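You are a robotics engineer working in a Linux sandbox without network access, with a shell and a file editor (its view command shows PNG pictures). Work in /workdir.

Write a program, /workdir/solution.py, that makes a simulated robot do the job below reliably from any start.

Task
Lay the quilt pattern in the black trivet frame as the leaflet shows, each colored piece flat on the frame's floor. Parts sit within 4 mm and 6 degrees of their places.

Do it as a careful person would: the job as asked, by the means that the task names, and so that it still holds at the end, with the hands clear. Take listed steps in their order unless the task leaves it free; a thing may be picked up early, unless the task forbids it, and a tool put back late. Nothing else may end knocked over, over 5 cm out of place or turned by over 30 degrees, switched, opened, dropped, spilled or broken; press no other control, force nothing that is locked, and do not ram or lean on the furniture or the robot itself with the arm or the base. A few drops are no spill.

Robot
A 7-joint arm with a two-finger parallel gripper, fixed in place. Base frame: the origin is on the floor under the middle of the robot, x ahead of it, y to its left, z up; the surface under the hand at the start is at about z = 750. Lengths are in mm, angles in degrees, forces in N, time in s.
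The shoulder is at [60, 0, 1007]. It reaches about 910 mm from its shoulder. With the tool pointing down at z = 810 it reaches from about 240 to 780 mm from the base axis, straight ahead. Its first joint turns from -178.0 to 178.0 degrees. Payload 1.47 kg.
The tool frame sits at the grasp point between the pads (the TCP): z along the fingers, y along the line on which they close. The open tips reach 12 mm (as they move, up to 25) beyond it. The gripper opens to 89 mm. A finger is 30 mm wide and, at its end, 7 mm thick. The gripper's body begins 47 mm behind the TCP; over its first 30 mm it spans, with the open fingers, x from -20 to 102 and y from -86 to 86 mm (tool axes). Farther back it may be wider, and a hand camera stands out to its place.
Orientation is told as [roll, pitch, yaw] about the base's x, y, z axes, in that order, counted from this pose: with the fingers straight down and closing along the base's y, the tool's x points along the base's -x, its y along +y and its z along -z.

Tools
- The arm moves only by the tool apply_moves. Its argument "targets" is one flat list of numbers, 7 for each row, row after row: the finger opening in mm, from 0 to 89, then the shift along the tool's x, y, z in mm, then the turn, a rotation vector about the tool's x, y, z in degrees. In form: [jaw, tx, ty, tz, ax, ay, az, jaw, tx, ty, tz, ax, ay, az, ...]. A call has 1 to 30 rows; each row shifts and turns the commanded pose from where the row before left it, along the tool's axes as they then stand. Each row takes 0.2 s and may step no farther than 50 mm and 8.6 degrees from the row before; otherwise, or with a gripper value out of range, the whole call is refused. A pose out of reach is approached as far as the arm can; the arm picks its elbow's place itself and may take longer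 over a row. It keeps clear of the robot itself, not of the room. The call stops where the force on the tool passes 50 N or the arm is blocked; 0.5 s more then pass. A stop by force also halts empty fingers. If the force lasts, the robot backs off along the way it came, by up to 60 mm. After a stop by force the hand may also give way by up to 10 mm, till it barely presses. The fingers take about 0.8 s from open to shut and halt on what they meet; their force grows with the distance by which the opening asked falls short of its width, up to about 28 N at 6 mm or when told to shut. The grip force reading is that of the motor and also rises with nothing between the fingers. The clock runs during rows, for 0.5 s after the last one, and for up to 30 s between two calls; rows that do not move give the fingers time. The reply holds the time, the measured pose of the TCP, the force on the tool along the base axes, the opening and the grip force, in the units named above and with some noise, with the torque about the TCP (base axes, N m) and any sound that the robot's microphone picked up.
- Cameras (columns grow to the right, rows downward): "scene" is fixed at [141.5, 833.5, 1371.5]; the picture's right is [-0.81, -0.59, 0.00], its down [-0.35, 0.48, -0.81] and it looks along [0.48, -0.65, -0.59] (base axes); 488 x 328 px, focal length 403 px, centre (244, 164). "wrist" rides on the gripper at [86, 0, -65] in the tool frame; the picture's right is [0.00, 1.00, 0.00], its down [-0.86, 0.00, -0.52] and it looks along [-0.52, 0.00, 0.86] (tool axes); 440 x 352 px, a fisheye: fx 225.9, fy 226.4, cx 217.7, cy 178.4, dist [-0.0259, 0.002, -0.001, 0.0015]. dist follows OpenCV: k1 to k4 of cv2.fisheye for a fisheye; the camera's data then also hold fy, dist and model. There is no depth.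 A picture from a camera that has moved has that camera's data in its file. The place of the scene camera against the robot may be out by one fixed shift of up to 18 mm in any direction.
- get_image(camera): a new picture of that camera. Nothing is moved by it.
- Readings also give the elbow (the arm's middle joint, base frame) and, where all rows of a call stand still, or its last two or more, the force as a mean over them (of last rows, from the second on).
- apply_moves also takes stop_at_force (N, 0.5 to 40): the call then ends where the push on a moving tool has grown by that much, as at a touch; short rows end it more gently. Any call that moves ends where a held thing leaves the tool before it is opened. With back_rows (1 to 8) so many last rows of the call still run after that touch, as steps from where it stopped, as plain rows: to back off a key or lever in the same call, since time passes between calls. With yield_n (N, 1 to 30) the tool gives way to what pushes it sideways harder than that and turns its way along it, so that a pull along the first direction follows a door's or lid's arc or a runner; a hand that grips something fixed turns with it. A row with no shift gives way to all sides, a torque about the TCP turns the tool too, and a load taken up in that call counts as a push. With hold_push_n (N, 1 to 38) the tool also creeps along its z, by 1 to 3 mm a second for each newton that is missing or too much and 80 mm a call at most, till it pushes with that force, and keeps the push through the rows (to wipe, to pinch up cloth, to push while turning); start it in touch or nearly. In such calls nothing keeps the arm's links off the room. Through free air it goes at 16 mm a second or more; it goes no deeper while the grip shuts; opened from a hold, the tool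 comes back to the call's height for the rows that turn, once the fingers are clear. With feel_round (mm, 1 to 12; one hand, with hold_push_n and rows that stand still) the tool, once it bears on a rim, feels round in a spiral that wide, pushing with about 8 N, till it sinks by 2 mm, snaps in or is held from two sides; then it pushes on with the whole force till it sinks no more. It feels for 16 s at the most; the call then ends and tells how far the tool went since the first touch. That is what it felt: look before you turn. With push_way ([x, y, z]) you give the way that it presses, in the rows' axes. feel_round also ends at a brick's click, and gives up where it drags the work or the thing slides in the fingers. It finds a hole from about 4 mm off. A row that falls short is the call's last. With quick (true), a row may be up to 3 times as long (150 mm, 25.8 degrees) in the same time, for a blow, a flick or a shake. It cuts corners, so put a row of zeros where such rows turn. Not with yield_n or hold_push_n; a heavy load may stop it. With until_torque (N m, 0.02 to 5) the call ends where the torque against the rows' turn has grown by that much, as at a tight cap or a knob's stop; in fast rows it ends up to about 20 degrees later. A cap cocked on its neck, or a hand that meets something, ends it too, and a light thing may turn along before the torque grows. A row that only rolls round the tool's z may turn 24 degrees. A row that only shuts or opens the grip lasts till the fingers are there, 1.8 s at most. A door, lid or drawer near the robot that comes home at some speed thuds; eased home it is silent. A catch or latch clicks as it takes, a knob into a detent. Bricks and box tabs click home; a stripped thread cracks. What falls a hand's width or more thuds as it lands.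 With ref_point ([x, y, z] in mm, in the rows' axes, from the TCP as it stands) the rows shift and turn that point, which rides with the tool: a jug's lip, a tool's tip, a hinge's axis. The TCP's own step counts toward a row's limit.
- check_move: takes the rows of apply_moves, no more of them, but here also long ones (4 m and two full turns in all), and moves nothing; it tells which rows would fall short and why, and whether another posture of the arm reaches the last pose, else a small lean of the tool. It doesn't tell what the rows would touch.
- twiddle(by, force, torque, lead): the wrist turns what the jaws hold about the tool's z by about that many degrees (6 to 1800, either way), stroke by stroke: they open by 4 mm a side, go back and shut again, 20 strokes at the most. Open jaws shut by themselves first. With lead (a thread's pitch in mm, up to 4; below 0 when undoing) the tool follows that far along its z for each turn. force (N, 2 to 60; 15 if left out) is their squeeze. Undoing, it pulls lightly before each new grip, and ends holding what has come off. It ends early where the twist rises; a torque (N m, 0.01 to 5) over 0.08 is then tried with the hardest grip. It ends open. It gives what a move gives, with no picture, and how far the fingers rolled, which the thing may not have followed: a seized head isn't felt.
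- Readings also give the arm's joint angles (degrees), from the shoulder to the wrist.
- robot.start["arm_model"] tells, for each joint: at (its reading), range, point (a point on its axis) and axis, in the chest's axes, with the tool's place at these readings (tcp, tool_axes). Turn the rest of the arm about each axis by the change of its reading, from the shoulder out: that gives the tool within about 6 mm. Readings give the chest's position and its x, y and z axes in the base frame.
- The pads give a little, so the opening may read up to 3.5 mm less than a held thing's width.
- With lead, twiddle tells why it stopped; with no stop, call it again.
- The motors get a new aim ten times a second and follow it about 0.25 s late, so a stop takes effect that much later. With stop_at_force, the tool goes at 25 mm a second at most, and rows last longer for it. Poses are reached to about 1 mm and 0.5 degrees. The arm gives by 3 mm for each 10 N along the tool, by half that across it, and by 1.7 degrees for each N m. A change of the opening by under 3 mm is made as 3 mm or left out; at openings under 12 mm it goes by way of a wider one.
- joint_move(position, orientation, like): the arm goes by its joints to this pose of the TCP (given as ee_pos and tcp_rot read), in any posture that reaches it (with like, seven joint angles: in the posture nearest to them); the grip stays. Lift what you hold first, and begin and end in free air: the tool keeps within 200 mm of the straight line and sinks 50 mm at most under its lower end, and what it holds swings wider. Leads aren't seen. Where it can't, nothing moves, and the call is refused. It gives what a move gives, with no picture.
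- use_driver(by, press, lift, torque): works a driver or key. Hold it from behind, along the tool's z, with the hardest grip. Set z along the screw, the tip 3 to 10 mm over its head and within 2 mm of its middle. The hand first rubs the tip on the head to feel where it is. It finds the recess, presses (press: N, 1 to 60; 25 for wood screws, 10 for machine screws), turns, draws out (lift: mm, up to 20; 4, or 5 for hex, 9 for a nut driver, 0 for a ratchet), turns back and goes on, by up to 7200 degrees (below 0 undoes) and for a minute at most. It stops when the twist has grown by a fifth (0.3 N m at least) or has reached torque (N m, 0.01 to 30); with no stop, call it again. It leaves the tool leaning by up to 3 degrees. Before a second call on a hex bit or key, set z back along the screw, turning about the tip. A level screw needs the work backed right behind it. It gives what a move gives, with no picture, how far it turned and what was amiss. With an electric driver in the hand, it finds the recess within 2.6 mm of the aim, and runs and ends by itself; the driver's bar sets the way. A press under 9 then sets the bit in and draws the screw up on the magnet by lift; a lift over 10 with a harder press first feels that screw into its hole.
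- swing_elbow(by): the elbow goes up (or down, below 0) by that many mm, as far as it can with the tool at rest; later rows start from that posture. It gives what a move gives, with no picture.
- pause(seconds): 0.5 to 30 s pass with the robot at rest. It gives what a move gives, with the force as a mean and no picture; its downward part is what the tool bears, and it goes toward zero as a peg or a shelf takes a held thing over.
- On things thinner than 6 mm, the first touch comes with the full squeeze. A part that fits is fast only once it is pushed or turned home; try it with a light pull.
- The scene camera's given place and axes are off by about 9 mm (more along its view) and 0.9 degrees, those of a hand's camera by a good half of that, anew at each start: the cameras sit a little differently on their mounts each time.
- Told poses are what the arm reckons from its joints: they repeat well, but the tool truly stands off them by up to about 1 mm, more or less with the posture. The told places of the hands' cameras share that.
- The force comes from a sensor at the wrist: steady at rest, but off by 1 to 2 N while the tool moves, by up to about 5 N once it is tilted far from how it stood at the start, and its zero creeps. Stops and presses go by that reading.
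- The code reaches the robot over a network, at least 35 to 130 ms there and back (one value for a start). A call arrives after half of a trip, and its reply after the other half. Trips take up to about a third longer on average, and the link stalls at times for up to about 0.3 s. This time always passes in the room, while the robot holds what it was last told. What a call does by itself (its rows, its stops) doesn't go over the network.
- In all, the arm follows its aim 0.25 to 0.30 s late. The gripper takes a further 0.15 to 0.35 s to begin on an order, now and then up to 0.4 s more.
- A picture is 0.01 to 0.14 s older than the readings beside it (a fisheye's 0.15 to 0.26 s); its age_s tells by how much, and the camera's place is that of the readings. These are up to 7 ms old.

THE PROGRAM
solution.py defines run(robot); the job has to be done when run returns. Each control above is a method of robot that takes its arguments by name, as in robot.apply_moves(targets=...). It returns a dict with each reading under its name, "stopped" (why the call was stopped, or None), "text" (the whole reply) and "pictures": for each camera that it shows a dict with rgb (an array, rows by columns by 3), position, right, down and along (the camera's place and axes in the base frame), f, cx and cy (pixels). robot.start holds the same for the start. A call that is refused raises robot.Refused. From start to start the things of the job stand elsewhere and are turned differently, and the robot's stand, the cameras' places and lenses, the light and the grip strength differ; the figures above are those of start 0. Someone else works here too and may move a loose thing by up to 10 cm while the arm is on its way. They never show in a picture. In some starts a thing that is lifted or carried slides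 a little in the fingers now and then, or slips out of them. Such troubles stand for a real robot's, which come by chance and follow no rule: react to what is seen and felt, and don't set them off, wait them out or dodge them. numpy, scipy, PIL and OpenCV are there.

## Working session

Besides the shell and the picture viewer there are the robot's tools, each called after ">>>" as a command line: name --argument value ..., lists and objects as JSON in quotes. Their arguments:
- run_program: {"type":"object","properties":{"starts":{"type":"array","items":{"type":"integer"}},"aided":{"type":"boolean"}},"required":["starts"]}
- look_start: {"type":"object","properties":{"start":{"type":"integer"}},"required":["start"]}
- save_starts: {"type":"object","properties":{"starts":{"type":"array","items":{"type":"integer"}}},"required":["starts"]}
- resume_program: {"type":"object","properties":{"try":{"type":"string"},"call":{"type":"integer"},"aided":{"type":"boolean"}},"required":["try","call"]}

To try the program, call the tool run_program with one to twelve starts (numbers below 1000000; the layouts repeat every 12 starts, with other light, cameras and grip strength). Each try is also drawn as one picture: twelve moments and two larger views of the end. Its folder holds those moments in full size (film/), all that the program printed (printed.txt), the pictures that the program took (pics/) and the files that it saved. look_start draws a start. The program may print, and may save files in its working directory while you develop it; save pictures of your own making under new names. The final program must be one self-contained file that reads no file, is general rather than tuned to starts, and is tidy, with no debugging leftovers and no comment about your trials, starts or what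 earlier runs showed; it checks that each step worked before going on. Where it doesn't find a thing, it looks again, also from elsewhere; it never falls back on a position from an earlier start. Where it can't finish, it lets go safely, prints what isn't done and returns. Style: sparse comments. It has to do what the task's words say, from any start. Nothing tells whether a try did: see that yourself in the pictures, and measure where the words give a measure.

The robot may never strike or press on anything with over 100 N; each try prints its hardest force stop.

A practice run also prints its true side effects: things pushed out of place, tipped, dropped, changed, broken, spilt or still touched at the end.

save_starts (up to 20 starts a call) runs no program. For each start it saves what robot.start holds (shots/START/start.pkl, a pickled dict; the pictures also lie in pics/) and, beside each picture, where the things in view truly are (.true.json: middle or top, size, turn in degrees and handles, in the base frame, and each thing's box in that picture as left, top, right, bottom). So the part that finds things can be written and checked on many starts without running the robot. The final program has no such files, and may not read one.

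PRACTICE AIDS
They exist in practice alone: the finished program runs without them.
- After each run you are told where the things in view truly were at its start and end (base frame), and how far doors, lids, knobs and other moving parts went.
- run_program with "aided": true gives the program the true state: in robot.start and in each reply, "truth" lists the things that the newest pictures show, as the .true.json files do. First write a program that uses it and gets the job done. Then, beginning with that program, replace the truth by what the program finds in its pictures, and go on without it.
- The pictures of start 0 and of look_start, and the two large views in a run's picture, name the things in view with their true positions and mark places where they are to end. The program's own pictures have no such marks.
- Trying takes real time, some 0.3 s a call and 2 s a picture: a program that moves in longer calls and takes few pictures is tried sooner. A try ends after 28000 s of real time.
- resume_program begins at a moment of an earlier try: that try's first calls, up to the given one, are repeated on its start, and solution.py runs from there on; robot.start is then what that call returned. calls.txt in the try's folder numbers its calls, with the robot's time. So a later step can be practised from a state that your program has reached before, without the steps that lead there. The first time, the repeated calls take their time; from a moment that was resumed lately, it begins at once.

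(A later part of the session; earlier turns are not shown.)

```bash
cd /workdir && ls && wc -l src/*.py && cat mk.py && cat src/a_geom.py src/b_eye.py
```

```text
dev.py
devcal.py
kin.py
lib0.py
lib1.py
mk.py
mont.py
pics
rec.py
replay.py
runs
shots
solution.py
src
start0
t1.py
t10.py
t11.py
t12.py
t2.py
t3.py
t4.py
t5.py
t6.py
t7.py
t8.py
t9.py
v
x1.py
  130 src/a_geom.py
  287 src/b_eye.py
  118 src/c_arm.py
  168 src/d_find.py
  110 src/e_pieces.py
  138 src/f_plan.py
  385 src/g_job.py
 1336 total
import sys
from dev import build
parts, *extra = sys.argv[1:]
open('solution.py', 'w').write(build(*([] if parts == 'all' else parts)) + ''.join(open(f).read() for f in extra))
"""Lays the log cabin quilt pattern in the trivet frame, in the leaflet's order."""
import functools
import itertools

import cv2
import numpy as np
from scipy.spatial.transform import Rotation

X, Y, Z = np.eye(3)
DOWN = np.diag([-1.0, 1.0, -1.0])
SHOULDER = np.array([60.0, 0.0, 1007.0])

TABLE = 750.0
THICK = 12.7


def turn(v):
    return cv2.Rodrigues(np.radians(np.asarray(v, float)))[0]


def rz(angle):
    return turn(Z * angle)


def rotvec(R):
    return Rotation.from_matrix(R).as_rotvec(degrees=True)


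def norm(v):
    return float(np.linalg.norm(v))


def unit(v):
    return v / np.maximum(np.linalg.norm(v, axis=-1, keepdims=True), 1e-9)


def heading(v):
    return float(np.degrees(np.arctan2(v[1], v[0])))


def wrap(angle, period=360.0):
    return (angle + period / 2) % period - period / 2


def angle_between(a, b):
    return float(np.degrees(np.arccos(np.clip(unit(a) @ unit(b), -1, 1))))


SIGNS = np.array([[x, y, z] for x in (-1, 1) for y in (-1, 1) for z in (-1, 1)], float)


class Box:
    """A cuboid: middle c, axes R (as columns) and half sizes."""

    def __init__(self, c, R, half):
        self.c, self.R, self.half = np.array(c, float), np.array(R, float), np.array(half, float)

    def world(self, points):
        return points @ self.R.T + self.c

    def local(self, points):
        return (points - self.c) @ self.R

    def corners(self):
        return self.world(SIGNS * self.half)

    def grown(self, by):
        return Box(self.c, self.R, self.half + by)

    def carried(self, p, R):
        return Box(p + R @ self.c, R @ self.R, self.half)

    def seen_from(self, p, R):
        return Box(R.T @ (self.c - p), R.T @ self.R, self.half)

    def stepped(self, d):
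        return Box(self.c + self.R @ d[:3], self.R @ turn(d[3:6]), self.half)

    def offset_from(self, other):
        return np.r_[other.local(self.c), rotvec(other.R.T @ self.R)]

    def distance(self, points):
        q = np.abs(self.local(points)) - self.half
        return np.linalg.norm(np.maximum(q, 0), axis=-1) + np.minimum(q.max(-1), 0)

    def entry(self, origin, rays):
        """How many of its own lengths each ray runs before it meets the box; infinite for a miss."""
        o, d = self.local(origin), rays @ self.R
        d = np.where(np.abs(d) < 1e-9, 1e-9, d)
        a, b = (-self.half - o) / d, (self.half - o) / d
        near, far = np.minimum(a, b).max(-1), np.maximum(a, b).min(-1)
        return np.where((near < far) & (far > 0), near, np.inf)

    def blocks(self, origin, points):
        return self.entry(origin, points - origin) < 1

    @property
    def rise(self):
        return float(np.abs(self.R[2]) @ self.half)

    @property
    def yaw(self):
        return heading(self.R[:, 0])

    @property
    def tilt(self):
        return float(np.degrees(np.arccos(min(1.0, abs(self.R[2, 2])))))


def span(x, y, z):
    lo, hi = np.sort([x, y, z], axis=1).T
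    return Box((lo + hi) / 2, np.eye(3), (hi - lo) / 2)


def tip_length(jaw):
    return float(np.interp(jaw, [0, 16, 24, 32, 50, 70, 89], [24.6, 25.25, 25.2, 24.8, 23.0, 18.8, 12.4]))


def hand_boxes(jaw):
    """Finger ends, finger roots, knuckles and body in the tool frame."""
    tip, inner = tip_length(jaw), jaw / 2
    boxes = []
    for s in (-1, 1):
        boxes += [span((-15, 15), (s * inner, s * (inner + 7)), (tip - 20, tip)),
                  span((-16, 16), (s * inner, s * (inner + 15)), (tip - 50, tip - 18)),
                  span((-19, 19), (s * (inner - 1), s * (inner + 27)), (tip - 70, tip - 43)),
                  span((-19, 19), (s * 8, s * (52 + 0.39 * jaw)), (-85, tip - 62))]
    return boxes + [span((-24, 24), (-56, 56), (-100, -45)), span((-38, 38), (-50, 50), (-160, -75))]


def tool_axes(reading):
    return Rotation.from_euler("xyz", reading["tcp_rot"], degrees=True).as_matrix() @ DOWN


def picture_axes(picture):
    u, _, vt = np.linalg.svd(np.array([picture[k] for k in ("right", "down", "along")], float).T)
    return u @ vt


class Camera:
    """The fisheye on the hand; `error` corrects its stated mount (mm, degrees)."""

    def __init__(self, start):
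        picture, R = start["pictures"]["wrist"], tool_axes(start)
        self.at = R.T @ (np.array(picture["position"]) - start["ee_pos"])
        self.axes = R.T @ picture_axes(picture)
        self.error = np.zeros(6)
        self.f = np.array([picture["f"], picture["fy"]])
        self.middle = np.array([picture["cx"], picture["cy"]])
        self.dist = np.array(picture["dist"], float)
        self.size = np.array(picture["rgb"].shape[1::-1])
        pixels = np.stack(np.meshgrid(*map(np.arange, self.size)), -1)
        xy = (pixels - self.middle) / self.f
        r = np.maximum(np.linalg.norm(xy, axis=-1), 1e-9)
        angles = np.linspace(0, 1.4, 300)
        theta = np.interp(r, self.bend(angles), angles)
        self.rays = np.dstack([xy * (np.sin(theta) / r)[..., None], np.cos(theta)])
        self.lit = np.linalg.norm(pixels - self.size / 2, axis=-1) < 0.535 * self.size[0]

    def bend(self, theta):
        return theta * np.polyval([*self.dist[::-1], 1], theta ** 2)

    def pixels(self, q):
        r = np.maximum(np.hypot(q[..., 0], q[..., 1]), 1e-9)
        theta = np.minimum(np.arctan2(r, q[..., 2]), 1.4)
        return q[..., :2] * (self.bend(theta) / r)[..., None] * self.f + self.middle


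# Per colour: (hue, saturation) from a lit top to a shaded side, spread, and brightness against the table's.
PALETTE = {
    "purple": ((-62, 0.09), (-57, 0.24), 0.020, (0.0, 1.4)),
    "orange": ((54, 0.20), (56, 0.43), 0.020, (0.15, 2.0)),
    "green": ((155, 0.075), (136, 0.26), 0.022, (0.0, 1.4)),
    "cream": ((73, 0.058), (68, 0.12), 0.012, (0.3, 3.0)),
    "blue": ((-108, 0.11), (-104, 0.33), 0.020, (0.0, 1.4)),
    "pink": ((20, 0.08), (30, 0.19), 0.014, (0.3, 3.0)),
    "teal": ((-146, 0.08), (-149, 0.27), 0.020, (0.0, 1.4)),
    "yellow": ((77, 0.17), (74, 0.39), 0.022, (0.15, 2.4)),
    "red": ((32, 0.22), (35, 0.58), 0.020, (0.0, 1.2)),
    "board": ((46, 0.06), (48, 0.15), 0.014, (0.0, 0.8)),
    "grey": ((-125, 0.012), (55, 0.02), 0.013, (0.0, 3.0)),
}
COLOURS = list(PALETTE)


def colour_labels(shot):
    """Each pixel's colour and brightness, with the grey table as the reference for white."""
    rgb = cv2.GaussianBlur(shot.rgb, (0, 0), 0.8) + 0.5
    coarse = np.s_[::4, ::4]
    seen, spots = cv2.blur(rgb, (5, 5))[coarse].reshape(-1, 3), shot.on_plane(TABLE, coarse).reshape(-1, 3)
    cast = np.log(seen[:, [0, 2]] / seen[:, 1:2])
    ok = shot.sees(spots) & (np.hypot(spots[:, 0] - 550, spots[:, 1] - 90) < 480) & (spots[:, 0] < 800)
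    ok &= (np.abs(cast) < 0.22).all(1) & (seen.max(1) < 245)
    white = np.full(3, 110.0)
    if ok.sum() > 30:
        ok &= seen[:, 1] > 0.6 * np.percentile(seen[ok, 1], 90)
        white = np.exp(np.insert(np.median(cast[ok], 0), 1, 0)) * np.median(seen[ok, 1])
    r, g, b = np.moveaxis(rgb / white.astype(np.float32), -1, 0)
    total = r + g + b
    u, v, light = (r - g) / total / 2 ** 0.5, (r + g - 2 * b) / total / 6 ** 0.5, total / 3
    grain = (0.35 / rgb.mean(2)) ** 2
    costs = []
    for *ends, spread, (dim, bright) in PALETTE.values():
        (u0, v0), (u1, v1) = [(s * float(np.cos(np.radians(h))), s * float(np.sin(np.radians(h)))) for h, s in ends]
        du, dv = u1 - u0, v1 - v0
        t = np.clip(((u - u0) * du + (v - v0) * dv) / (du * du + dv * dv), 0, 1)
        off = (u - u0 - t * du) ** 2 + (v - v0 - t * dv) ** 2
        costs.append(off / (spread ** 2 + grain) + ((light - np.clip(light, dim, bright)) / 0.08) ** 2)
    return np.where(shot.camera.lit, np.argmin(costs, 0), -1).astype(np.int8), light


class Shot:
    """One picture of the hand camera with the pose that it was taken from."""

    def __init__(self, camera, picture, reading):
        self.camera = camera
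        self.rgb = picture["rgb"].astype(np.float32)
        self.p = np.array(reading["ee_pos"], float)
        self.R = picture_axes(picture) @ camera.axes.T
        self.jaw = reading["gripper_width"]
        self.hand = [b.carried(self.p, self.R) for b in hand_boxes(self.jaw)]
        self.grey = self.rgb.mean(2)
        self.masked_for = self.free = None
        self.labels, self.light = colour_labels(self)

    def mask(self, colour):
        return self.labels == COLOURS.index(colour)

    @property
    def eye(self):
        return self.p + self.R @ (self.camera.at + self.camera.error[:3])

    @property
    def axes(self):
        return self.R @ self.camera.axes @ turn(self.camera.error[3:])

    @property
    def unmasked(self):
        """Every third pixel's freedom from the hand and the lens's rim."""
        if self.masked_for is not self.camera.error:
            rays = self.camera.rays[1::3, 1::3]
            free = self.sees(self.eye + rays.reshape(-1, 3) @ self.axes.T * 400)
            self.masked_for, self.free = self.camera.error, free.reshape(rays.shape[:2]).astype(np.float32)
        return self.free

    def project(self, points):
        return self.camera.pixels((points - self.eye) @ self.axes)

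    def on_plane(self, z, where=np.s_[:]):
        d = self.camera.rays[where] @ self.axes.T
        return self.eye + d * ((z - self.eye[2]) / np.minimum(d[..., 2:], -1e-3))

    def sees(self, points, others=(), margin=1.5, border=4):
        uv, size, eye = self.project(points), self.camera.size, self.eye
        ok = ((uv > border) & (uv < size - 1 - border)).all(-1)
        ok &= np.linalg.norm(uv - size / 2, axis=-1) < 0.535 * size[0] - border
        for box in [b.grown(margin) for b in self.hand] + list(others):
            ok[ok] = ~box.blocks(eye, points[ok])
        return ok


def sample(image, uv):
    uv = np.asarray(uv, np.float32)
    if uv.size == 0:
        return np.zeros(uv.shape[:-1] + image.shape[2:], np.float32)
    grid = uv if uv.ndim == 3 else uv[:, None]
    if len(grid) > 30000:
        return np.concatenate([sample(image, part) for part in np.array_split(uv, 2)])
    values = cv2.remap(image, grid, None, cv2.INTER_LINEAR, borderMode=cv2.BORDER_REPLICATE)
    return values.reshape(uv.shape[:-1] + image.shape[2:])


def normals(shot, points, along, outward):
    """Pixels of edge points, and the edge's normal in the picture on the `outward` side."""
    uv = shot.project(points)
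    t = unit(shot.project(points + 0.3 * along) - uv)
    n = np.stack([t[:, 1], -t[:, 0]], -1)
    side = ((shot.project(points + 0.3 * outward) - uv) * n).sum(-1)
    return uv, n * np.where(side < 0, -1, 1)[:, None]


def profiles(image, uv, n, steps):
    line = uv[:, None] + n[:, None] * steps[:, None]
    t = np.stack([-n[:, 1], n[:, 0]], -1)[:, None]
    return sum(sample(image, line + k * t) for k in (-1.5, -0.5, 0.5, 1.5)) / 4


def peak(strength, steps, weight):
    """Place and height of each row's best local maximum."""
    a, b, c = strength[:, :-2], strength[:, 1:-1], strength[:, 2:]
    score = np.where((b >= a) & (b > c), b * weight[..., 1:-1], 0)
    rows, k = np.arange(len(b)), score.argmax(1)
    a, b, c = a[rows, k], b[rows, k], c[rows, k]
    shift = np.clip(0.5 * (a - c) / np.minimum(a - 2 * b + c, -1e-6), -1, 1)
    return steps[k + 1] + shift * (steps[1] - steps[0]), np.where(score[rows, k] > 0, b, 0)


def slope(profile):
    """Smoothed change per pixel along profiles sampled at half pixels; three samples shorter at each end."""
    p = profile
    return (p[:, 6:] - p[:, :-6] + 2 * (p[:, 5:-1] - p[:, 1:-5]) + 1.5 * (p[:, 4:-2] - p[:, 2:-4])) / 8.5


class Marks:
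    """Edge points of a model (in its own axes) with the pixels where a picture shows them."""

    def __init__(self, shot, points, uv, n, weight):
        self.shot, self.points, self.uv, self.n, self.weight = shot, points, uv, n, weight

    def misses(self, box):
        return ((self.shot.project(box.world(self.points)) - self.uv) * self.n).sum(-1)


def robust_step(misses, weight, prior, sigma, scale):
    """One reweighted Gauss-Newton step; `prior` is how far the state is from its expected value."""
    count = len(sigma)
    r = misses(np.zeros(count))
    J = np.stack([(misses(0.02 * e) - r) / 0.02 for e in np.eye(count)], -1)
    d, stiff = np.zeros(count), 1 / np.asarray(sigma, float) ** 2
    for _ in range(5):
        w = weight / (1 + ((r + J @ d) / scale) ** 2) ** 2
        H = (J.T * w) @ J + np.diag(stiff)
        d = -np.linalg.solve(H, J.T @ (w * r) + stiff * prior)
    return d, np.sqrt(np.diag(np.linalg.inv(H)))


def box_edges(box, shot):
    """Points on a box's visible edges: place, direction, outward side, on the outline or not, narrowest face (px)."""
    eye, rows = box.local(shot.eye), []
    for k in range(3):
        a, b = (k + 1) % 3, (k + 2) % 3
        A, B, T = np.eye(3)[[a, b, k]]
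        t = np.linspace(-1, 1, int(np.clip(box.half[k] / 2, 4, 16)))[:, None] * (box.half[k] - 2.2)
        for sa, sb in ((1, 1), (1, -1), (-1, 1), (-1, -1)):
            shows_a, shows_b = sa * eye[a] > box.half[a], sb * eye[b] > box.half[b]
            if shows_a or shows_b:
                da, db = A * sa * box.half[a], B * sb * box.half[b]
                across = [-2 * db if shows_a else -2 * da, -2 * da if shows_b else -2 * db]
                out = A * sa if shows_a and shows_b else A * sa + B * sb
                rest = np.r_[T, out, across[0], across[1], shows_a != shows_b]
                ray = np.abs(eye - da - db)
                normal = unit(A * sa + B * sb if shows_a and shows_b else A * sa * ray[b] + B * sb * ray[a])
                rounded = da + db + 0.9 * normal - (A * sa + B * sb)
                rows.append(np.c_[rounded + t * T, np.tile(rest, (len(t), 1))])
    rows = np.vstack(rows) if rows else np.zeros((0, 16))
    points = box.world(rows[:, :3])
    uv, n = normals(shot, points, rows[:, 3:6] @ box.R.T, rows[:, 6:9] @ box.R.T)
    widths = [np.abs(((shot.project(points + rows[:, k:k + 3] @ box.R.T) - uv) * n).sum(1)) for k in (9, 12)]
    return rows[:, :3], uv, n, rows[:, 15] > 0, np.minimum(*widths)


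def unobscured(shot, points, uv, n, others):
    """Edge points that are seen with some room on both sides of the edge."""
    step = (shot.axes[:, :2] @ n.T).T * (np.linalg.norm(points - shot.eye, axis=1) * 3 / shot.camera.f[0])[:, None]
    points = points + 3 * unit(shot.eye - points)
    seen = shot.sees(np.vstack([points + step, points - step]), others, margin=1.0)
    return seen[:len(uv)] & seen[len(uv):]


def piece_marks(shot, box, colour, others, reach):
    """Beyond a reach of 3 px the outline is sought in the colour labels, within it in the picture's edges."""
    points, uv, n, outline, width = box_edges(box, shot)
    ok = unobscured(shot, box.world(points), uv, n, others) & (outline if reach > 3 else outline | (width > 3))
    points, uv, n, outline, width = points[ok], uv[ok], n[ok], outline[ok], width[ok]
    steps = np.arange(-reach - 2, reach + 2.1, 0.5)
    near = np.exp(-0.5 * (steps[3:-3] / (0.6 * reach)) ** 2)
    if not len(points):
        return Marks(shot, points, uv, n, np.zeros(0))
    if reach > 3:
        inside = cv2.blur(shot.mask(colour).astype(np.float32), (3, 3))
        shift, height = peak(-slope(profiles(inside, uv, n, steps)), steps[3:-3], near)
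        weight = (height > 0.12) * 1.0
    else:
        change = slope(profiles(shot.rgb, uv, n, steps))
        grey = change.mean(-1, keepdims=True)
        strength = np.linalg.norm(grey + 2.0 * (change - grey), axis=-1)
        shift, height = peak(strength, steps[3:-3], near)
        weight = np.clip((height - 3) / 12, 0, 1) * np.where((width > 0.8) & (width < 3), 0.15, 1)
    return Marks(shot, points, uv + n * shift[:, None], n, weight)


def fit_box(box, colour, shots, others, sigma, reaches=(9, 6, 4, 2.5, 2, 1.5), expected=None):
    """Fits a piece to the pictures; sigma is the play of its place and turn along its own axes."""
    expected = expected or box
    others = [o for o in others if o.distance(box.c) < box.half.max() + 40]
    for reach in reaches:
        marks = [piece_marks(shot, box, colour, others, reach) for shot in shots]
        weight = np.concatenate([m.weight for m in marks])
        if np.count_nonzero(weight) < 6:
            return box, 0.0
        step, _ = robust_step(lambda d: np.concatenate([m.misses(box.stepped(d)) for m in marks]),
                              weight, box.offset_from(expected), sigma, max(0.8, 0.6 * reach))
        box = box.stepped(step)
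    misses = np.concatenate([m.misses(box) for m in marks])
    return box, float(np.mean((weight > 0) * np.exp(-0.5 * (misses / 0.6) ** 2)))


def overlap(box, colour, shots, others):
    """Shares of the box's image that show the colour, and of the colour around it that the box leaves out."""
    hit = area = stray = 0
    others = [o for o in others if o.distance(box.c) < box.half.max() + 50]
    for shot in shots:
        uv = shot.project(box.world(np.vstack([SIGNS, SIGNS * [0, 1, 1]]) * (box.half + 7)))
        lo, hi = [np.clip(e, 0, shot.camera.size).astype(int) for e in (uv.min(0), uv.max(0) + 1)]
        where, eye = np.s_[lo[1]:hi[1]:2, lo[0]:hi[0]:2], shot.eye
        rays = shot.camera.rays[where].reshape(-1, 3) @ shot.axes.T
        ok = (box.grown(7).entry(eye, rays) < np.inf) & shot.camera.lit[where].ravel()
        rays, shown = rays[ok], shot.mask(colour)[where].ravel()[ok]
        depth = box.grown(-1).entry(eye, rays)
        inner, outer = depth < np.inf, box.grown(1.5).entry(eye, rays) == np.inf
        for other in [b.grown(1.5) for b in shot.hand] + [o.grown(0.5) for o in others]:
            meets = other.entry(eye, rays)
            inner &= meets > depth
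            if other.half.max() < 80:
                outer &= meets == np.inf
        hit, area, stray = hit + np.sum(inner & shown), area + np.sum(inner), stray + np.sum(outer & shown)
    return hit / max(area, 8), stray / max(hit, 1)
```

```bash
cd /workdir && cat src/c_arm.py src/d_find.py
```

```text
def azimuth(p):
    return heading(p - SHOULDER)


def polar(radius, angle, z):
    return SHOULDER * [1, 1, 0] + rz(angle) @ [radius, 0, z]


def radius(p):
    return norm((p - SHOULDER)[:2])


def attitude(p, R):
    """The tool's lean (a rotation vector) and spin against the arm's plane; at spin 180 the camera is outermost."""
    local = rz(-azimuth(p)) @ R
    lean = unit(np.cross(-Z, local[:, 2])) * angle_between(-Z, local[:, 2])
    return lean, heading((turn(-lean) @ local @ DOWN)[:, 0]) % 360


def posed(p, outward=0.0, spin=180.0):
    return p, rz(azimuth(p)) @ turn(-Y * outward) @ rz(spin) @ DOWN


def wrist_straight(p, R):
    """Leaning outward near the robot straightens the wrist, where the arm follows badly."""
    lean = attitude(p, R)[0]
    return -lean[1] > max((radius(p) - 330) / 9, 5) and abs(lean[0]) < 20


def reach_left(p, R):
    q = R.T @ (SHOULDER - p) + Z * 246.8
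    return 648.9 - np.hypot(np.hypot(q[0], q[1]) - 76, q[2])


def reachable(p, R, spare=6.0):
    return reach_left(p, R) > spare and radius(p) > 260 and 18 < attitude(p, R)[1] < 342


def between(a, b, step=45.0):
    """Poses from a to b that never take the last joint across its stop."""
    (lean_a, spin_a), (lean_b, spin_b) = attitude(*a), attitude(*b)
    swing = abs(spin_b - spin_a + azimuth(b[0]) - azimuth(a[0])) + norm(lean_b - lean_a)
    count = int(np.ceil(max(norm(b[0] - a[0]) / step, swing / 7, 1)))
    poses = []
    for t in np.arange(1, count + 1) / count:
        p = a[0] + (b[0] - a[0]) * t
        R = rz(azimuth(p)) @ turn(lean_a + (lean_b - lean_a) * t) @ rz(spin_a + (spin_b - spin_a) * t) @ DOWN
        poses.append((p, R))
    return poses


class Arm:
    """Moves the tool through absolute poses; `aim` is the pose last asked for, `pose` the one measured."""

    def __init__(self, robot):
        self.robot, self.camera = robot, Camera(robot.start)
        self.reading = robot.start
        self.aim, self.jaw = self.pose, 89.0

    @property
    def pose(self):
        return np.array(self.reading["ee_pos"], float), tool_axes(self.reading)

    @property
    def width(self):
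        return self.reading["gripper_width"]

    def follow(self, poses, rest=0, **options):
        """Returns False if the move was stopped."""
        rows, (p, R) = [], self.aim
        for q, Q in poses:
            rows.append([self.jaw, *(R.T @ (q - p)), *rotvec(R.T @ Q)])
            p, R = q, Q
        rows += [[self.jaw, 0, 0, 0, 0, 0, 0]] * rest
        for k in range(0, len(rows), 30):
            self.reading = self.robot.apply_moves(targets=np.ravel(rows[k:k + 30]).tolist(), **options)
            if self.reading["stopped"]:
                self.aim = self.pose
                return False
        self.aim = (p, R)
        if norm(self.pose[0] - p) > 8:
            self.aim = self.pose
        return True

    def go(self, *waypoints, step=45.0, rest=0, **options):
        legs = zip((self.aim, *waypoints), waypoints)
        return self.follow([pose for a, b in legs for pose in between(a, b, step)], rest, **options)

    def shift(self, by, **options):
        return self.go((self.aim[0] + by, self.aim[1]), **options)

    def correct(self, goal, within=0.5, tries=3, **options):
        """Takes out what the joints' friction has left between the tool and the goal."""
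        for _ in range(tries):
            p, R = self.pose
            miss, twist = goal[0] - p, rotvec(goal[1] @ R.T)
            if np.abs(miss).max() < within and np.abs(twist).max() < 0.6 * within:
                break
            if not self.go((self.aim[0] + 0.8 * miss, turn(0.8 * twist) @ self.aim[1]), **options):
                return False
        return True

    def grip(self, jaw, rest=1):
        self.jaw = float(np.clip(jaw, 0, 89))
        self.follow([], rest)
        return self.width

    def unfold(self, pose):
        p, R = pose
        angles = Rotation.from_matrix(R @ DOWN).as_euler("xyz", degrees=True)
        like = [azimuth(p), 0, 0, 110, 0, 70, 180 - attitude(p, R)[1]]
        self.reading = self.robot.joint_move(position=p.tolist(), orientation=angles.tolist(), like=like)
        self.aim = self.pose

    def look(self):
        return Shot(self.camera, self.robot.get_image(camera="wrist")["pictures"]["wrist"], self.reading)


CELL = 2.0
FLOOR, RIM, INNER, OUTER = 6.0, 12.0, 76.5, 85.0


def in_view(shot, points, others):
    """A quicker `sees` for many points, which leaves out flat angles too."""
    seen = (sample(shot.unmasked, (shot.project(points) - 1) / 3) > 0.99) & (unit(shot.eye - points)[..., 2] > 0.45)
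    for box in others:
        seen[seen] = ~box.blocks(shot.eye, points[seen])
    return seen


def top_view(shots, image, middle, extent, z, others=()):
    """Grid points at height z, the mean of image(shot) at each, and how many pictures see it."""
    axes = [m + np.arange(-e, e + 1, CELL) for m, e in zip(middle, extent)]
    grid = np.stack(np.meshgrid(*axes, [z], indexing="ij"), -1)[:, :, 0]
    total = count = 0
    for shot in shots:
        seen = in_view(shot, grid, others)
        total, count = total + seen * sample(image(shot).astype(np.float32), shot.project(grid)), count + seen
    return grid, total / np.maximum(count, 1), count


def blobs(grid, mask, least):
    """Bounding rectangles (middle, heading, length, width) of a top view's patches of at least that area."""
    count, labels, stats, _ = cv2.connectedComponentsWithStats(mask.astype(np.uint8))
    for k in range(1, count):
        if stats[k, cv2.CC_STAT_AREA] * CELL ** 2 >= least:
            middle, (a, b), angle = cv2.minAreaRect(grid[labels == k][:, :2].astype(np.float32))
            yield np.array(middle), angle + (90 if b > a else 0), max(a, b) + CELL, min(a, b) + CELL


def opened(mask, size):
    return cv2.morphologyEx(mask.astype(np.uint8), cv2.MORPH_OPEN, np.ones((size, size), np.uint8))


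def frame_at(xy, yaw):
    """The frame's own axes have their origin on the table under its middle."""
    return Box([xy[0], xy[1], TABLE], rz(yaw), [OUTER, OUTER, RIM])


def frame_parts(frame):
    wall = span((INNER, OUTER - 1), (1 - OUTER, OUTER - 1), (0, RIM))
    floor = span((-INNER, INNER), (-INNER, INNER), (0, FLOOR))
    return [floor.carried(frame.c, frame.R)] + [wall.carried(frame.c, frame.R @ rz(90 * k)) for k in range(4)]


def spot_frame(shots, middle, extent, others=()):
    """The best match of a square border, dark or in the outer logs' colours, with lighter table around it."""
    def dark(shot):
        value = np.where(shot.mask("grey"), np.clip((0.68 - shot.light) / 0.15, -1, 1), -1)
        return np.where(shot.mask("purple") | shot.mask("orange"), 1, value)

    grid, value, _ = top_view(shots, dark, middle, np.add(extent, 130), TABLE + RIM, others)
    offsets = np.stack(np.meshgrid(*[np.arange(-136, 137, CELL)] * 2, indexing="ij"), -1)
    best = (-np.inf, None)
    for yaw in range(0, 90, 3):
        ring = np.abs(offsets @ rz(yaw)[:2, :2]).max(-1)
        rim, around = (ring > 70) & (ring < 84), (ring > 86) & (ring < 96)
        kernel = (rim / rim.sum() - around / around.sum()).astype(np.float32)
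        score = cv2.filter2D(value.astype(np.float32), -1, kernel, borderType=cv2.BORDER_CONSTANT)[65:-65, 65:-65]
        k = np.unravel_index(score.argmax(), score.shape)
        best = max(best, (score[k], frame_at(grid[65:, 65:][k], yaw)), key=lambda b: b[0])
    return best[1]


# Edges of the frame's wall: distance from the middle, height, range of view slopes, brighter side, least contrast.
FRAME_EDGES = [(84.45, 10.6, (-0.73, -0.04), 1, 3.0), (83.2, 12.3, (-1.7, -0.73), 1, 3.0), (84.5, 0.0, (0.1, 2.0), 1, 3.0),
               (77.2, 12.1, (-1.3, -0.35), 1, 1.2), (75.9, 6.3, (-1.3, -0.35), -1, 1.2)]


def frame_marks(shot, frame, others, reach):
    outward = np.repeat([X, Y, -X, -Y], 36, 0)
    along = np.cross(Z, outward)
    steps, eye, parts = np.arange(-reach - 2, reach + 2.1, 0.5), frame.local(shot.eye), []
    for half, z, (low, high), sign, least in FRAME_EDGES[:5 if reach < 3 else 3]:
        points = outward * half + along * np.tile(np.linspace(5 - half, half - 5, 36), 4)[:, None] + Z * z
        view = ((eye - points) * outward).sum(1) / (eye[2] - z)
        uv, n = normals(shot, frame.world(points), along @ frame.R.T, outward @ frame.R.T)
        ok = (view > low) & (view < high) & unobscured(shot, frame.world(points), uv, n, others)
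        if ok.any():
            points, uv, n = points[ok], uv[ok], n[ok]
            near = np.exp(-0.5 * (steps[3:-3] / reach) ** 2)
            shift, height = peak(sign * slope(profiles(shot.grey, uv, n, steps)), steps[3:-3], near)
            parts.append((points, uv + n * shift[:, None], n, (height > least) * (1.0 if least > 2 else 0.5)))
    empty = (np.zeros((0, 3)), np.zeros((0, 2)), np.zeros((0, 2)), np.zeros(0))
    return Marks(shot, *map(np.concatenate, zip(empty, *parts)))


def quilt_marks(shot, frame, laid, others, reach):
    """Edges of the frame and of the pieces laid in it, all in the frame's axes."""
    boxes = [piece.home(frame) for piece in laid]
    parts = [frame_marks(shot, frame, boxes + others, reach)]
    for piece, box in zip(laid, boxes):
        hiding = [b for b in boxes + frame_parts(frame)[1:] if b is not box and b.distance(box.c) < 70]
        parts.append(piece_marks(shot, box, piece.colour, hiding + others, reach))
        parts[-1].points = frame.local(box.world(parts[-1].points))
    return Marks(shot, *(np.concatenate([getattr(m, k) for m in parts]) for k in ("points", "uv", "n", "weight")))


def fit_frame(frame, shots, laid=(), others=(), calibrate=False, reaches=(9, 5, 2.5, 2, 1.5)):
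    """Fits the frame, and if asked the camera's mount; also gives the worst picture's share of edges met."""
    camera = shots[0].camera
    play = [6, 6, 6, 0.7, 0.7, 0.7] if calibrate else []
    for reach in reaches:
        marks = [quilt_marks(shot, frame, laid, list(others), reach) for shot in shots]
        weight, error = np.concatenate([m.weight for m in marks]), camera.error
        if np.count_nonzero(weight) < 20:
            return frame, 0.0

        def misses(d):
            camera.error = error + d[3:] if calibrate else error
            moved = frame_at(frame.c[:2] + d[:2], frame.yaw + d[2])
            return np.concatenate([m.misses(moved) for m in marks])

        d, spread = robust_step(misses, weight, np.r_[0, 0, 0, error[:len(play)]], [10, 10, 5] + play, 0.3 + 0.3 * reach)
        misses(d)
        frame = frame_at(frame.c[:2] + d[:2], frame.yaw + d[2])
    shares = [np.mean((np.abs(m.misses(frame)) < 1) & (m.weight > 0)) for m in marks if len(m.weight) > 15]
    return frame, min(shares, default=0.0) * (spread[:2].max() < 1.0)


TABLE_MIDDLE, TABLE_EXTENT = (600, 90), (350, 580)


def find_boards(shots):
    grid, share, count = top_view(shots, lambda s: s.mask("board"), TABLE_MIDDLE, TABLE_EXTENT, TABLE + 8)
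    mask = cv2.morphologyEx(opened((share > 0.55) & (count > 1), 4), cv2.MORPH_CLOSE, np.ones((11, 11), np.uint8))
    return [Box([*middle, TABLE + 4], rz(yaw), [length / 2, width / 2, 4])
            for middle, yaw, length, width in blobs(grid, mask, 8000)]


def find_leaflet(shots):
    """The standing leaflet as a slab, from features that neighbouring pictures see well above the table."""
    sift, features, points = cv2.SIFT_create(), [], []
    for shot in shots:
        keys, words = sift.detectAndCompute(shot.grey.astype(np.uint8), shot.camera.lit.astype(np.uint8))
        uv = np.array([k.pt for k in keys]).reshape(-1, 2)
        features.append((shot.eye, unit(sample(shot.camera.rays.astype(np.float32), uv)) @ shot.axes.T, words))
    for (eye_a, rays_a, words_a), (eye_b, rays_b, words_b) in zip(features, features[1:]):
        if min(len(rays_a), len(rays_b)) < 2:
            continue
        for best, second in cv2.BFMatcher().knnMatch(words_a, words_b, k=2):
            rays = np.stack([rays_a[best.queryIdx], -rays_b[best.trainIdx]], 1)
            depths = np.linalg.lstsq(rays, eye_b - eye_a, rcond=None)[0]
            if best.distance < 0.85 * second.distance and depths.min() > 80 and norm(rays @ depths + eye_a - eye_b) < 3:
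                points.append(eye_a + rays[:, 0] * depths[0])
    points = np.array([p for p in points if 30 < p[2] - TABLE < 400 and radius(p) < 1100]).reshape(-1, 3)
    if len(points) < 12:
        return []
    best, random = np.zeros(len(points), bool), np.random.default_rng(0)
    for a, b, c in points[random.integers(len(points), size=(1500, 3))]:
        n = unit(np.cross(b - a, c - a))
        close = np.abs((points - a) @ n) < 5
        if 0.1 < abs(n[2]) < 0.8 and close.sum() > best.sum():
            best = close
    if best.sum() < 12:
        return []
    middle = points[best].mean(0)
    n = np.linalg.svd(points[best] - middle, full_matrices=False)[2][2]
    n = n * np.sign(n[2])
    across = unit(np.cross(Z, n))
    R = np.stack([across, np.cross(n, across), n], 1)
    sideways = (points[best] - middle) @ across
    foot = (TABLE - middle[2]) / R[2, 1]
    return [span((sideways.min() - 30, sideways.max() + 30), (foot - 5, foot + 360), (-40, 3)).carried(middle, R)]
```

```bash
cd /workdir && cat src/e_pieces.py src/f_plan.py
```

```text
WIDE, SLACK = 16.0, 0.4


class Piece:
    """`place` is its middle in the frame, `way` the heading of its length there, `box` where it was last seen."""

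    def __init__(self, colour, length, width, place, way):
        self.colour, self.half = colour, np.array([length, width, THICK]) / 2
        self.place, self.way = np.array([*place, FLOOR + THICK / 2]), way
        self.place[1 - way // 90] += SLACK * np.sign(place[1 - way // 90])
        self.box, self.laid = None, False

    def __str__(self):
        return f"{self.colour} {2 * self.half[0]:.0f} mm piece"

    def home(self, frame):
        return Box(frame.world(self.place), frame.R @ rz(self.way), self.half)


def pattern():
    """The leaflet's pieces in its order, from the outside in; x is its right and y its top."""
    pieces = []
    for k, colour in enumerate(COLOURS[:8]):
        length, out = 152 - WIDE * k, 68 - WIDE * (k // 2)
        if k % 2 == 0:
            places = (0, out), (-out, -8)
        else:
            places = (8, -out), (out, 0)
        pieces += [Piece(colour, length, WIDE, places[0], 0), Piece(colour, length - WIDE, WIDE, places[1], 90)]
    return pieces + [Piece("red", 24, 24, (0, 0), 0)]


def upright(box):
    """The same cuboid with its z axis up, or with its y axis up if it lies on its side."""
    k = 2 if abs(box.R[2, 2]) > 0.3 else 1
    return box if box.R[2, k] > 0 else Box(box.c, box.R * [1, -1, -1], box.half)


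def judge(box, colour, shots, others, sigma=(8, 8, 6, 15, 10, 15), **options):
    box, edges = fit_box(box, colour, shots, others, sigma, **options)
    filled, stray = overlap(box, colour, shots, others)
    return edges + filled - 1.5 * stray - 0.1 * max(0, TABLE - 2 - (box.c[2] - box.rise)), upright(box)


def settled(score, box, colour, shots, others, levels):
    """Prefers a pose that lies level on one of these heights where the pictures allow it."""
    k = int(np.abs(box.R[2]).argmax())
    if k == 0 or 2 * (box.rise - box.half[k] * box.R[2, k]) > 4.5:
        return score, box
    z = min(levels, key=lambda level: abs(level + box.half[k] - box.c[2])) + box.half[k]
    level = Box([*box.c[:2], z], rz(box.yaw) @ turn(X * 90 * (k == 1)), box.half)
    sigma = np.full(6, 0.02)
    sigma[[0, 3 - k, 3 + k]] = 5
    flat = judge(level, colour, shots, others, sigma, reaches=(2.5, 2, 1.5))
    return (max(flat[0], score), flat[1]) if flat[0] > score - 0.12 else (score, box)


def closest(shots, point, count):
    shots = [s for s in shots if s.sees(point[None], border=20)[0]]
    return sorted(shots, key=lambda s: norm(s.eye - point))[:count]


def hull(shots, colour, guess, others):
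    """Middle, heading and pitch of the space round a guess that every picture sees in the colour."""
    axes = [np.arange(-h, h + 1, 2.5) for h in guess.half + [8, 5, 0]]
    local = np.stack(np.meshgrid(*axes), -1).reshape(-1, 3)
    points, yes, no = guess.world(local), 0, 0
    for shot in shots:
        seen = in_view(shot, points, others)
        shown = sample(opened(shot.mask(colour), 3).astype(np.float32), shot.project(points)) > 0.5
        yes, no = yes + (seen & shown), no + (seen & ~shown)
    local = local[(yes > 1) & (yes > 4 * no)]
    if len(local) < 30:
        return None
    yaw, pitch = np.degrees(np.arctan(np.polyfit(local[:, 0], local[:, 1:], 1)[0])) * (guess.half[0] > 26)
    return guess.world(local.mean(0)), guess.yaw + yaw, -pitch


def best_pose(piece, point, yaw, pitch, shots, others):
    """Tries the ways in which a piece can lie, flat, on its side or propped on an edge."""
    starts = [(0, pitch, roll) for roll in (0, 90, 35, -35)]
    if piece.half[0] < 30:
        starts += [(0, pitch + sign * 350 / piece.half[0] / 1.3, roll) for sign in (1, -1) for roll in (0, 90)]
    if piece.half[0] < 13:
        starts += [(0, pitch, roll) for pitch in (18, -18) for roll in (22, -22)] + [(90, 0, 0), (90, 0, 90), (0, 90, 0), (90, 90, 0)]
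    boxes = [Box(point, rz(yaw + spin) @ turn(Y * pitch) @ turn(X * roll), piece.half) for spin, pitch, roll in starts]
    return max((judge(box, piece.colour, shots, others) for box in boxes), key=lambda fit: fit[0])


def sightings(pieces, shots, middle, extent, hiding, others, wanted=None):
    """Scored poses for pieces of one colour, from every patch of it that the pictures agree on."""
    colour, found, mask = pieces[0].colour, [], False
    for z in (13, 24):
        grid, share, count = top_view(shots, lambda s: opened(s.mask(colour), 3), middle, extent, TABLE + z, hiding)
        mask = mask | opened((share > 0.6) & (count > 1), 3)
    for xy, yaw, length, width in blobs(grid, mask, 110):
        guess = Box([*xy, TABLE + 19], rz(yaw), [length / 2, width / 2, 27])
        near = closest(shots, guess.c, 4)
        solid = hull(near, colour, guess, hiding) if width < 60 and length < 190 else None
        for piece in pieces if solid else []:
            lack = 2 * piece.half[0] - length
            shifts = [0] if -26 < lack < 22 else []
            if piece is wanted and 14 < lack < piece.half[0] * 1.5:
                shifts += [-lack / 2, lack / 2]
            for shift in shifts:
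                point = solid[0] + rz(solid[1]) @ turn(Y * solid[2]) @ X * shift
                found.append((*best_pose(piece, point, *solid[1:], near, others), piece, near))
    return sorted(found, key=lambda f: -f[0])


BITE = 4.5


def skin(box, step):
    """Points on a box's faces, at most `step` apart."""
    axes = [np.linspace(-h, h, int(np.ceil(2 * h / step)) + 1) for h in box.half]
    points = np.stack(np.meshgrid(*axes), -1).reshape(-1, 3)
    return box.world(points[(np.abs(points) > box.half - 1e-6).any(1)])


@functools.lru_cache(None)
def hand_points(jaw):
    """Points on the finger ends, and on the rest of the hand and wrist."""
    boxes = hand_boxes(jaw) + [span((20, 104), (-32, 32), (-125, -47)), span((-50, 50), (-50, 50), (-290, -160))]
    return (np.vstack([skin(boxes[k], 4) for k in (0, 4)]),
            np.vstack([skin(box, 11 if k < 8 else 18) for k, box in enumerate(boxes) if k not in (0, 4)]))


def gap(points, obstacles):
    """The least distance of the points from the table and the obstacles."""
    least, middle = points[:, 2].min() - TABLE, points.mean(0)
    extent = np.linalg.norm(points - middle, axis=1).max()
    for box in obstacles:
        if box.distance(middle) - extent < least:
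            least = min(least, box.distance(points).min())
    return float(least)


def room(pose, jaw, obstacles):
    """The free space round the hand; all but the finger ends need 5 mm more."""
    p, R = pose
    ends, rest = hand_points(round(jaw))
    return min(gap(p + ends @ R.T, obstacles), gap(p + rest @ R.T, obstacles) - 5)


def backed(pose, by):
    return pose[0] - pose[1][:, 2] * by, pose[1]


def raised(pose, by):
    return pose[0] + Z * by, pose[1]


def holding(box, held):
    """The tool pose that puts a piece, which lies at `held` in the tool frame, where the box is."""
    R = box.R @ held.R.T
    return box.c - R @ held.c, R


def half_turn(box):
    return Box(box.c, box.R * [-1, -1, 1], box.half)


class Grasp:
    """A true grasp takes the top edge of a piece's sides squarely, as laying it needs."""

    def __init__(self, pose, width, jaw, true, aligned):
        self.pose, self.width, self.jaw, self.true, self.aligned = pose, width, jaw, true, aligned


def grasps(box):
    """Ways to take a piece, the plainest first."""
    options = []
    for up, across in itertools.permutations(range(3), 2):
        top = box.R[:, up] * np.sign(box.R[2, up])
        along = 3 - up - across
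        if top[2] < 0.55 or box.half[across] > 37:
            continue
        slack = max(box.half[along] - 14, 0)
        offsets = {0, *np.clip([-18, 18, -slack, slack], -slack, slack)}
        for side, offset, pitch, roll, skew in itertools.product(
                (1, -1), offsets, (0, 15, -15, 28, -28, 40, -40), (0, 10, -10), (0, 15, -15, 30, -30)):
            aligned = pitch == roll == skew == 0
            true = aligned and up == 2 and box.half[across] == box.half[1] and abs(offset) < 19
            cost = abs(offset) / 40 + abs(pitch) / 15 + abs(roll) / 6 + abs(skew) / 12 + 3 * (not true)
            y = box.R[:, across] * side
            R = np.stack([np.cross(y, -top), y, -top], 1)
            cost += (across == 0) * 0.8 + 3 * (1 - top[2]) - 0.3 * R[:, 0] @ unit(box.c - SHOULDER)
            point = box.c + box.R[:, along] * offset + top * box.half[up]
            options.append((cost, R, point, top, 2 * box.half[[across, along]], pitch, roll, skew, true, aligned))
    for _, R, point, top, (width, length), pitch, roll, skew, true, aligned in sorted(options, key=lambda o: o[0]):
        R = R @ rz(skew) @ turn(X * roll) @ turn(Y * pitch)
        bite = np.array([-12 * np.sign(pitch), 0, tip_length(width) + 1 - np.cos(np.radians(pitch))])
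        need = width + min(length, 30) * abs(np.sin(np.radians(skew))) * 1.2
        for depth, play in itertools.product((BITE, 3.5) if aligned else (9, 7, 5.5), (14, 7)):
            pose = (point - top * depth - R @ bite, R)
            if not (reachable(*pose) and reachable(*backed(pose, 45))):
                break
            yield Grasp(pose, width, min(need + play, 89), true, aligned)


def plan_grasp(box, obstacles, skip=0):
    def free(grasp):
        jaws = (grasp.jaw, (grasp.jaw + grasp.width) / 2 + 1, grasp.width + 2)
        return (grasp.pose[1][2, 0] > -0.45
                and all(room(grasp.pose, jaw, obstacles) > 1 for jaw in jaws)
                and room(backed(grasp.pose, 25), grasp.jaw, obstacles) > 1)

    return next(itertools.islice(filter(free, grasps(box)), skip, None), None)


def squeezed(box, pose):
    """Where a piece lies in the tool frame once the pads have squared it."""
    held = box.seen_from(*pose)
    k = int(np.abs(held.R[1]).argmax())
    y = held.R[:, k] * np.sign(held.R[1, k])
    fix = turn(unit(np.cross(y, Y)) * angle_between(y, Y))
    bite = Z * tip_length(0)
    return Box((bite + fix @ (held.c - bite)) * [1, 0, 1], fix @ held.R, held.half)


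def free_spots(near, obstacles):
    """Bare places on the table within easy reach, the best first."""
    spots = np.array([polar(r, a, TABLE + 4) for r in range(300, 561, 20) for a in range(-48, 61, 3)])
    spots = spots[spots[:, 0] > 330]
    space = np.min([box.distance(spots) for box in obstacles] + [np.full(len(spots), 115.0)], 0)
    return spots[np.argsort(np.linalg.norm(spots - near, axis=1) / 40 - space)]


def plan_set_down(held, near, obstacles, jaw, roll_over):
    """A tool pose that sets the held piece on the table: flat, tipped towards flat, or else as it lay."""
    k = 2 if roll_over else int(np.abs(held.R[2]).argmax())
    for spot in free_spots(near, obstacles)[:60:4]:
        for spin, sign in itertools.product((180, 135, 225, 90, 270), (1, -1)):
            face = held.R[:, k] * sign
            tilt = angle_between(face, Z)
            if tilt > 105:
                continue
            R = posed(spot, 0, spin)[1] @ turn(unit(np.cross(face, Z)) * min(tilt, 48))
            box = held.carried(np.zeros(3), R)
            pose = (np.array([*spot[:2], TABLE + box.rise]) - box.c, R)
            points = skin(held.carried(*pose), 8) + Z * 5
            if reachable(*pose) and not wrist_straight(*pose) and R[2, 0] > -0.45 and room(raised(pose, 3), jaw, obstacles) > 1 \
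                    and gap(points, [b.grown(15) for b in obstacles]) > 0:
                return pose
    return None
```

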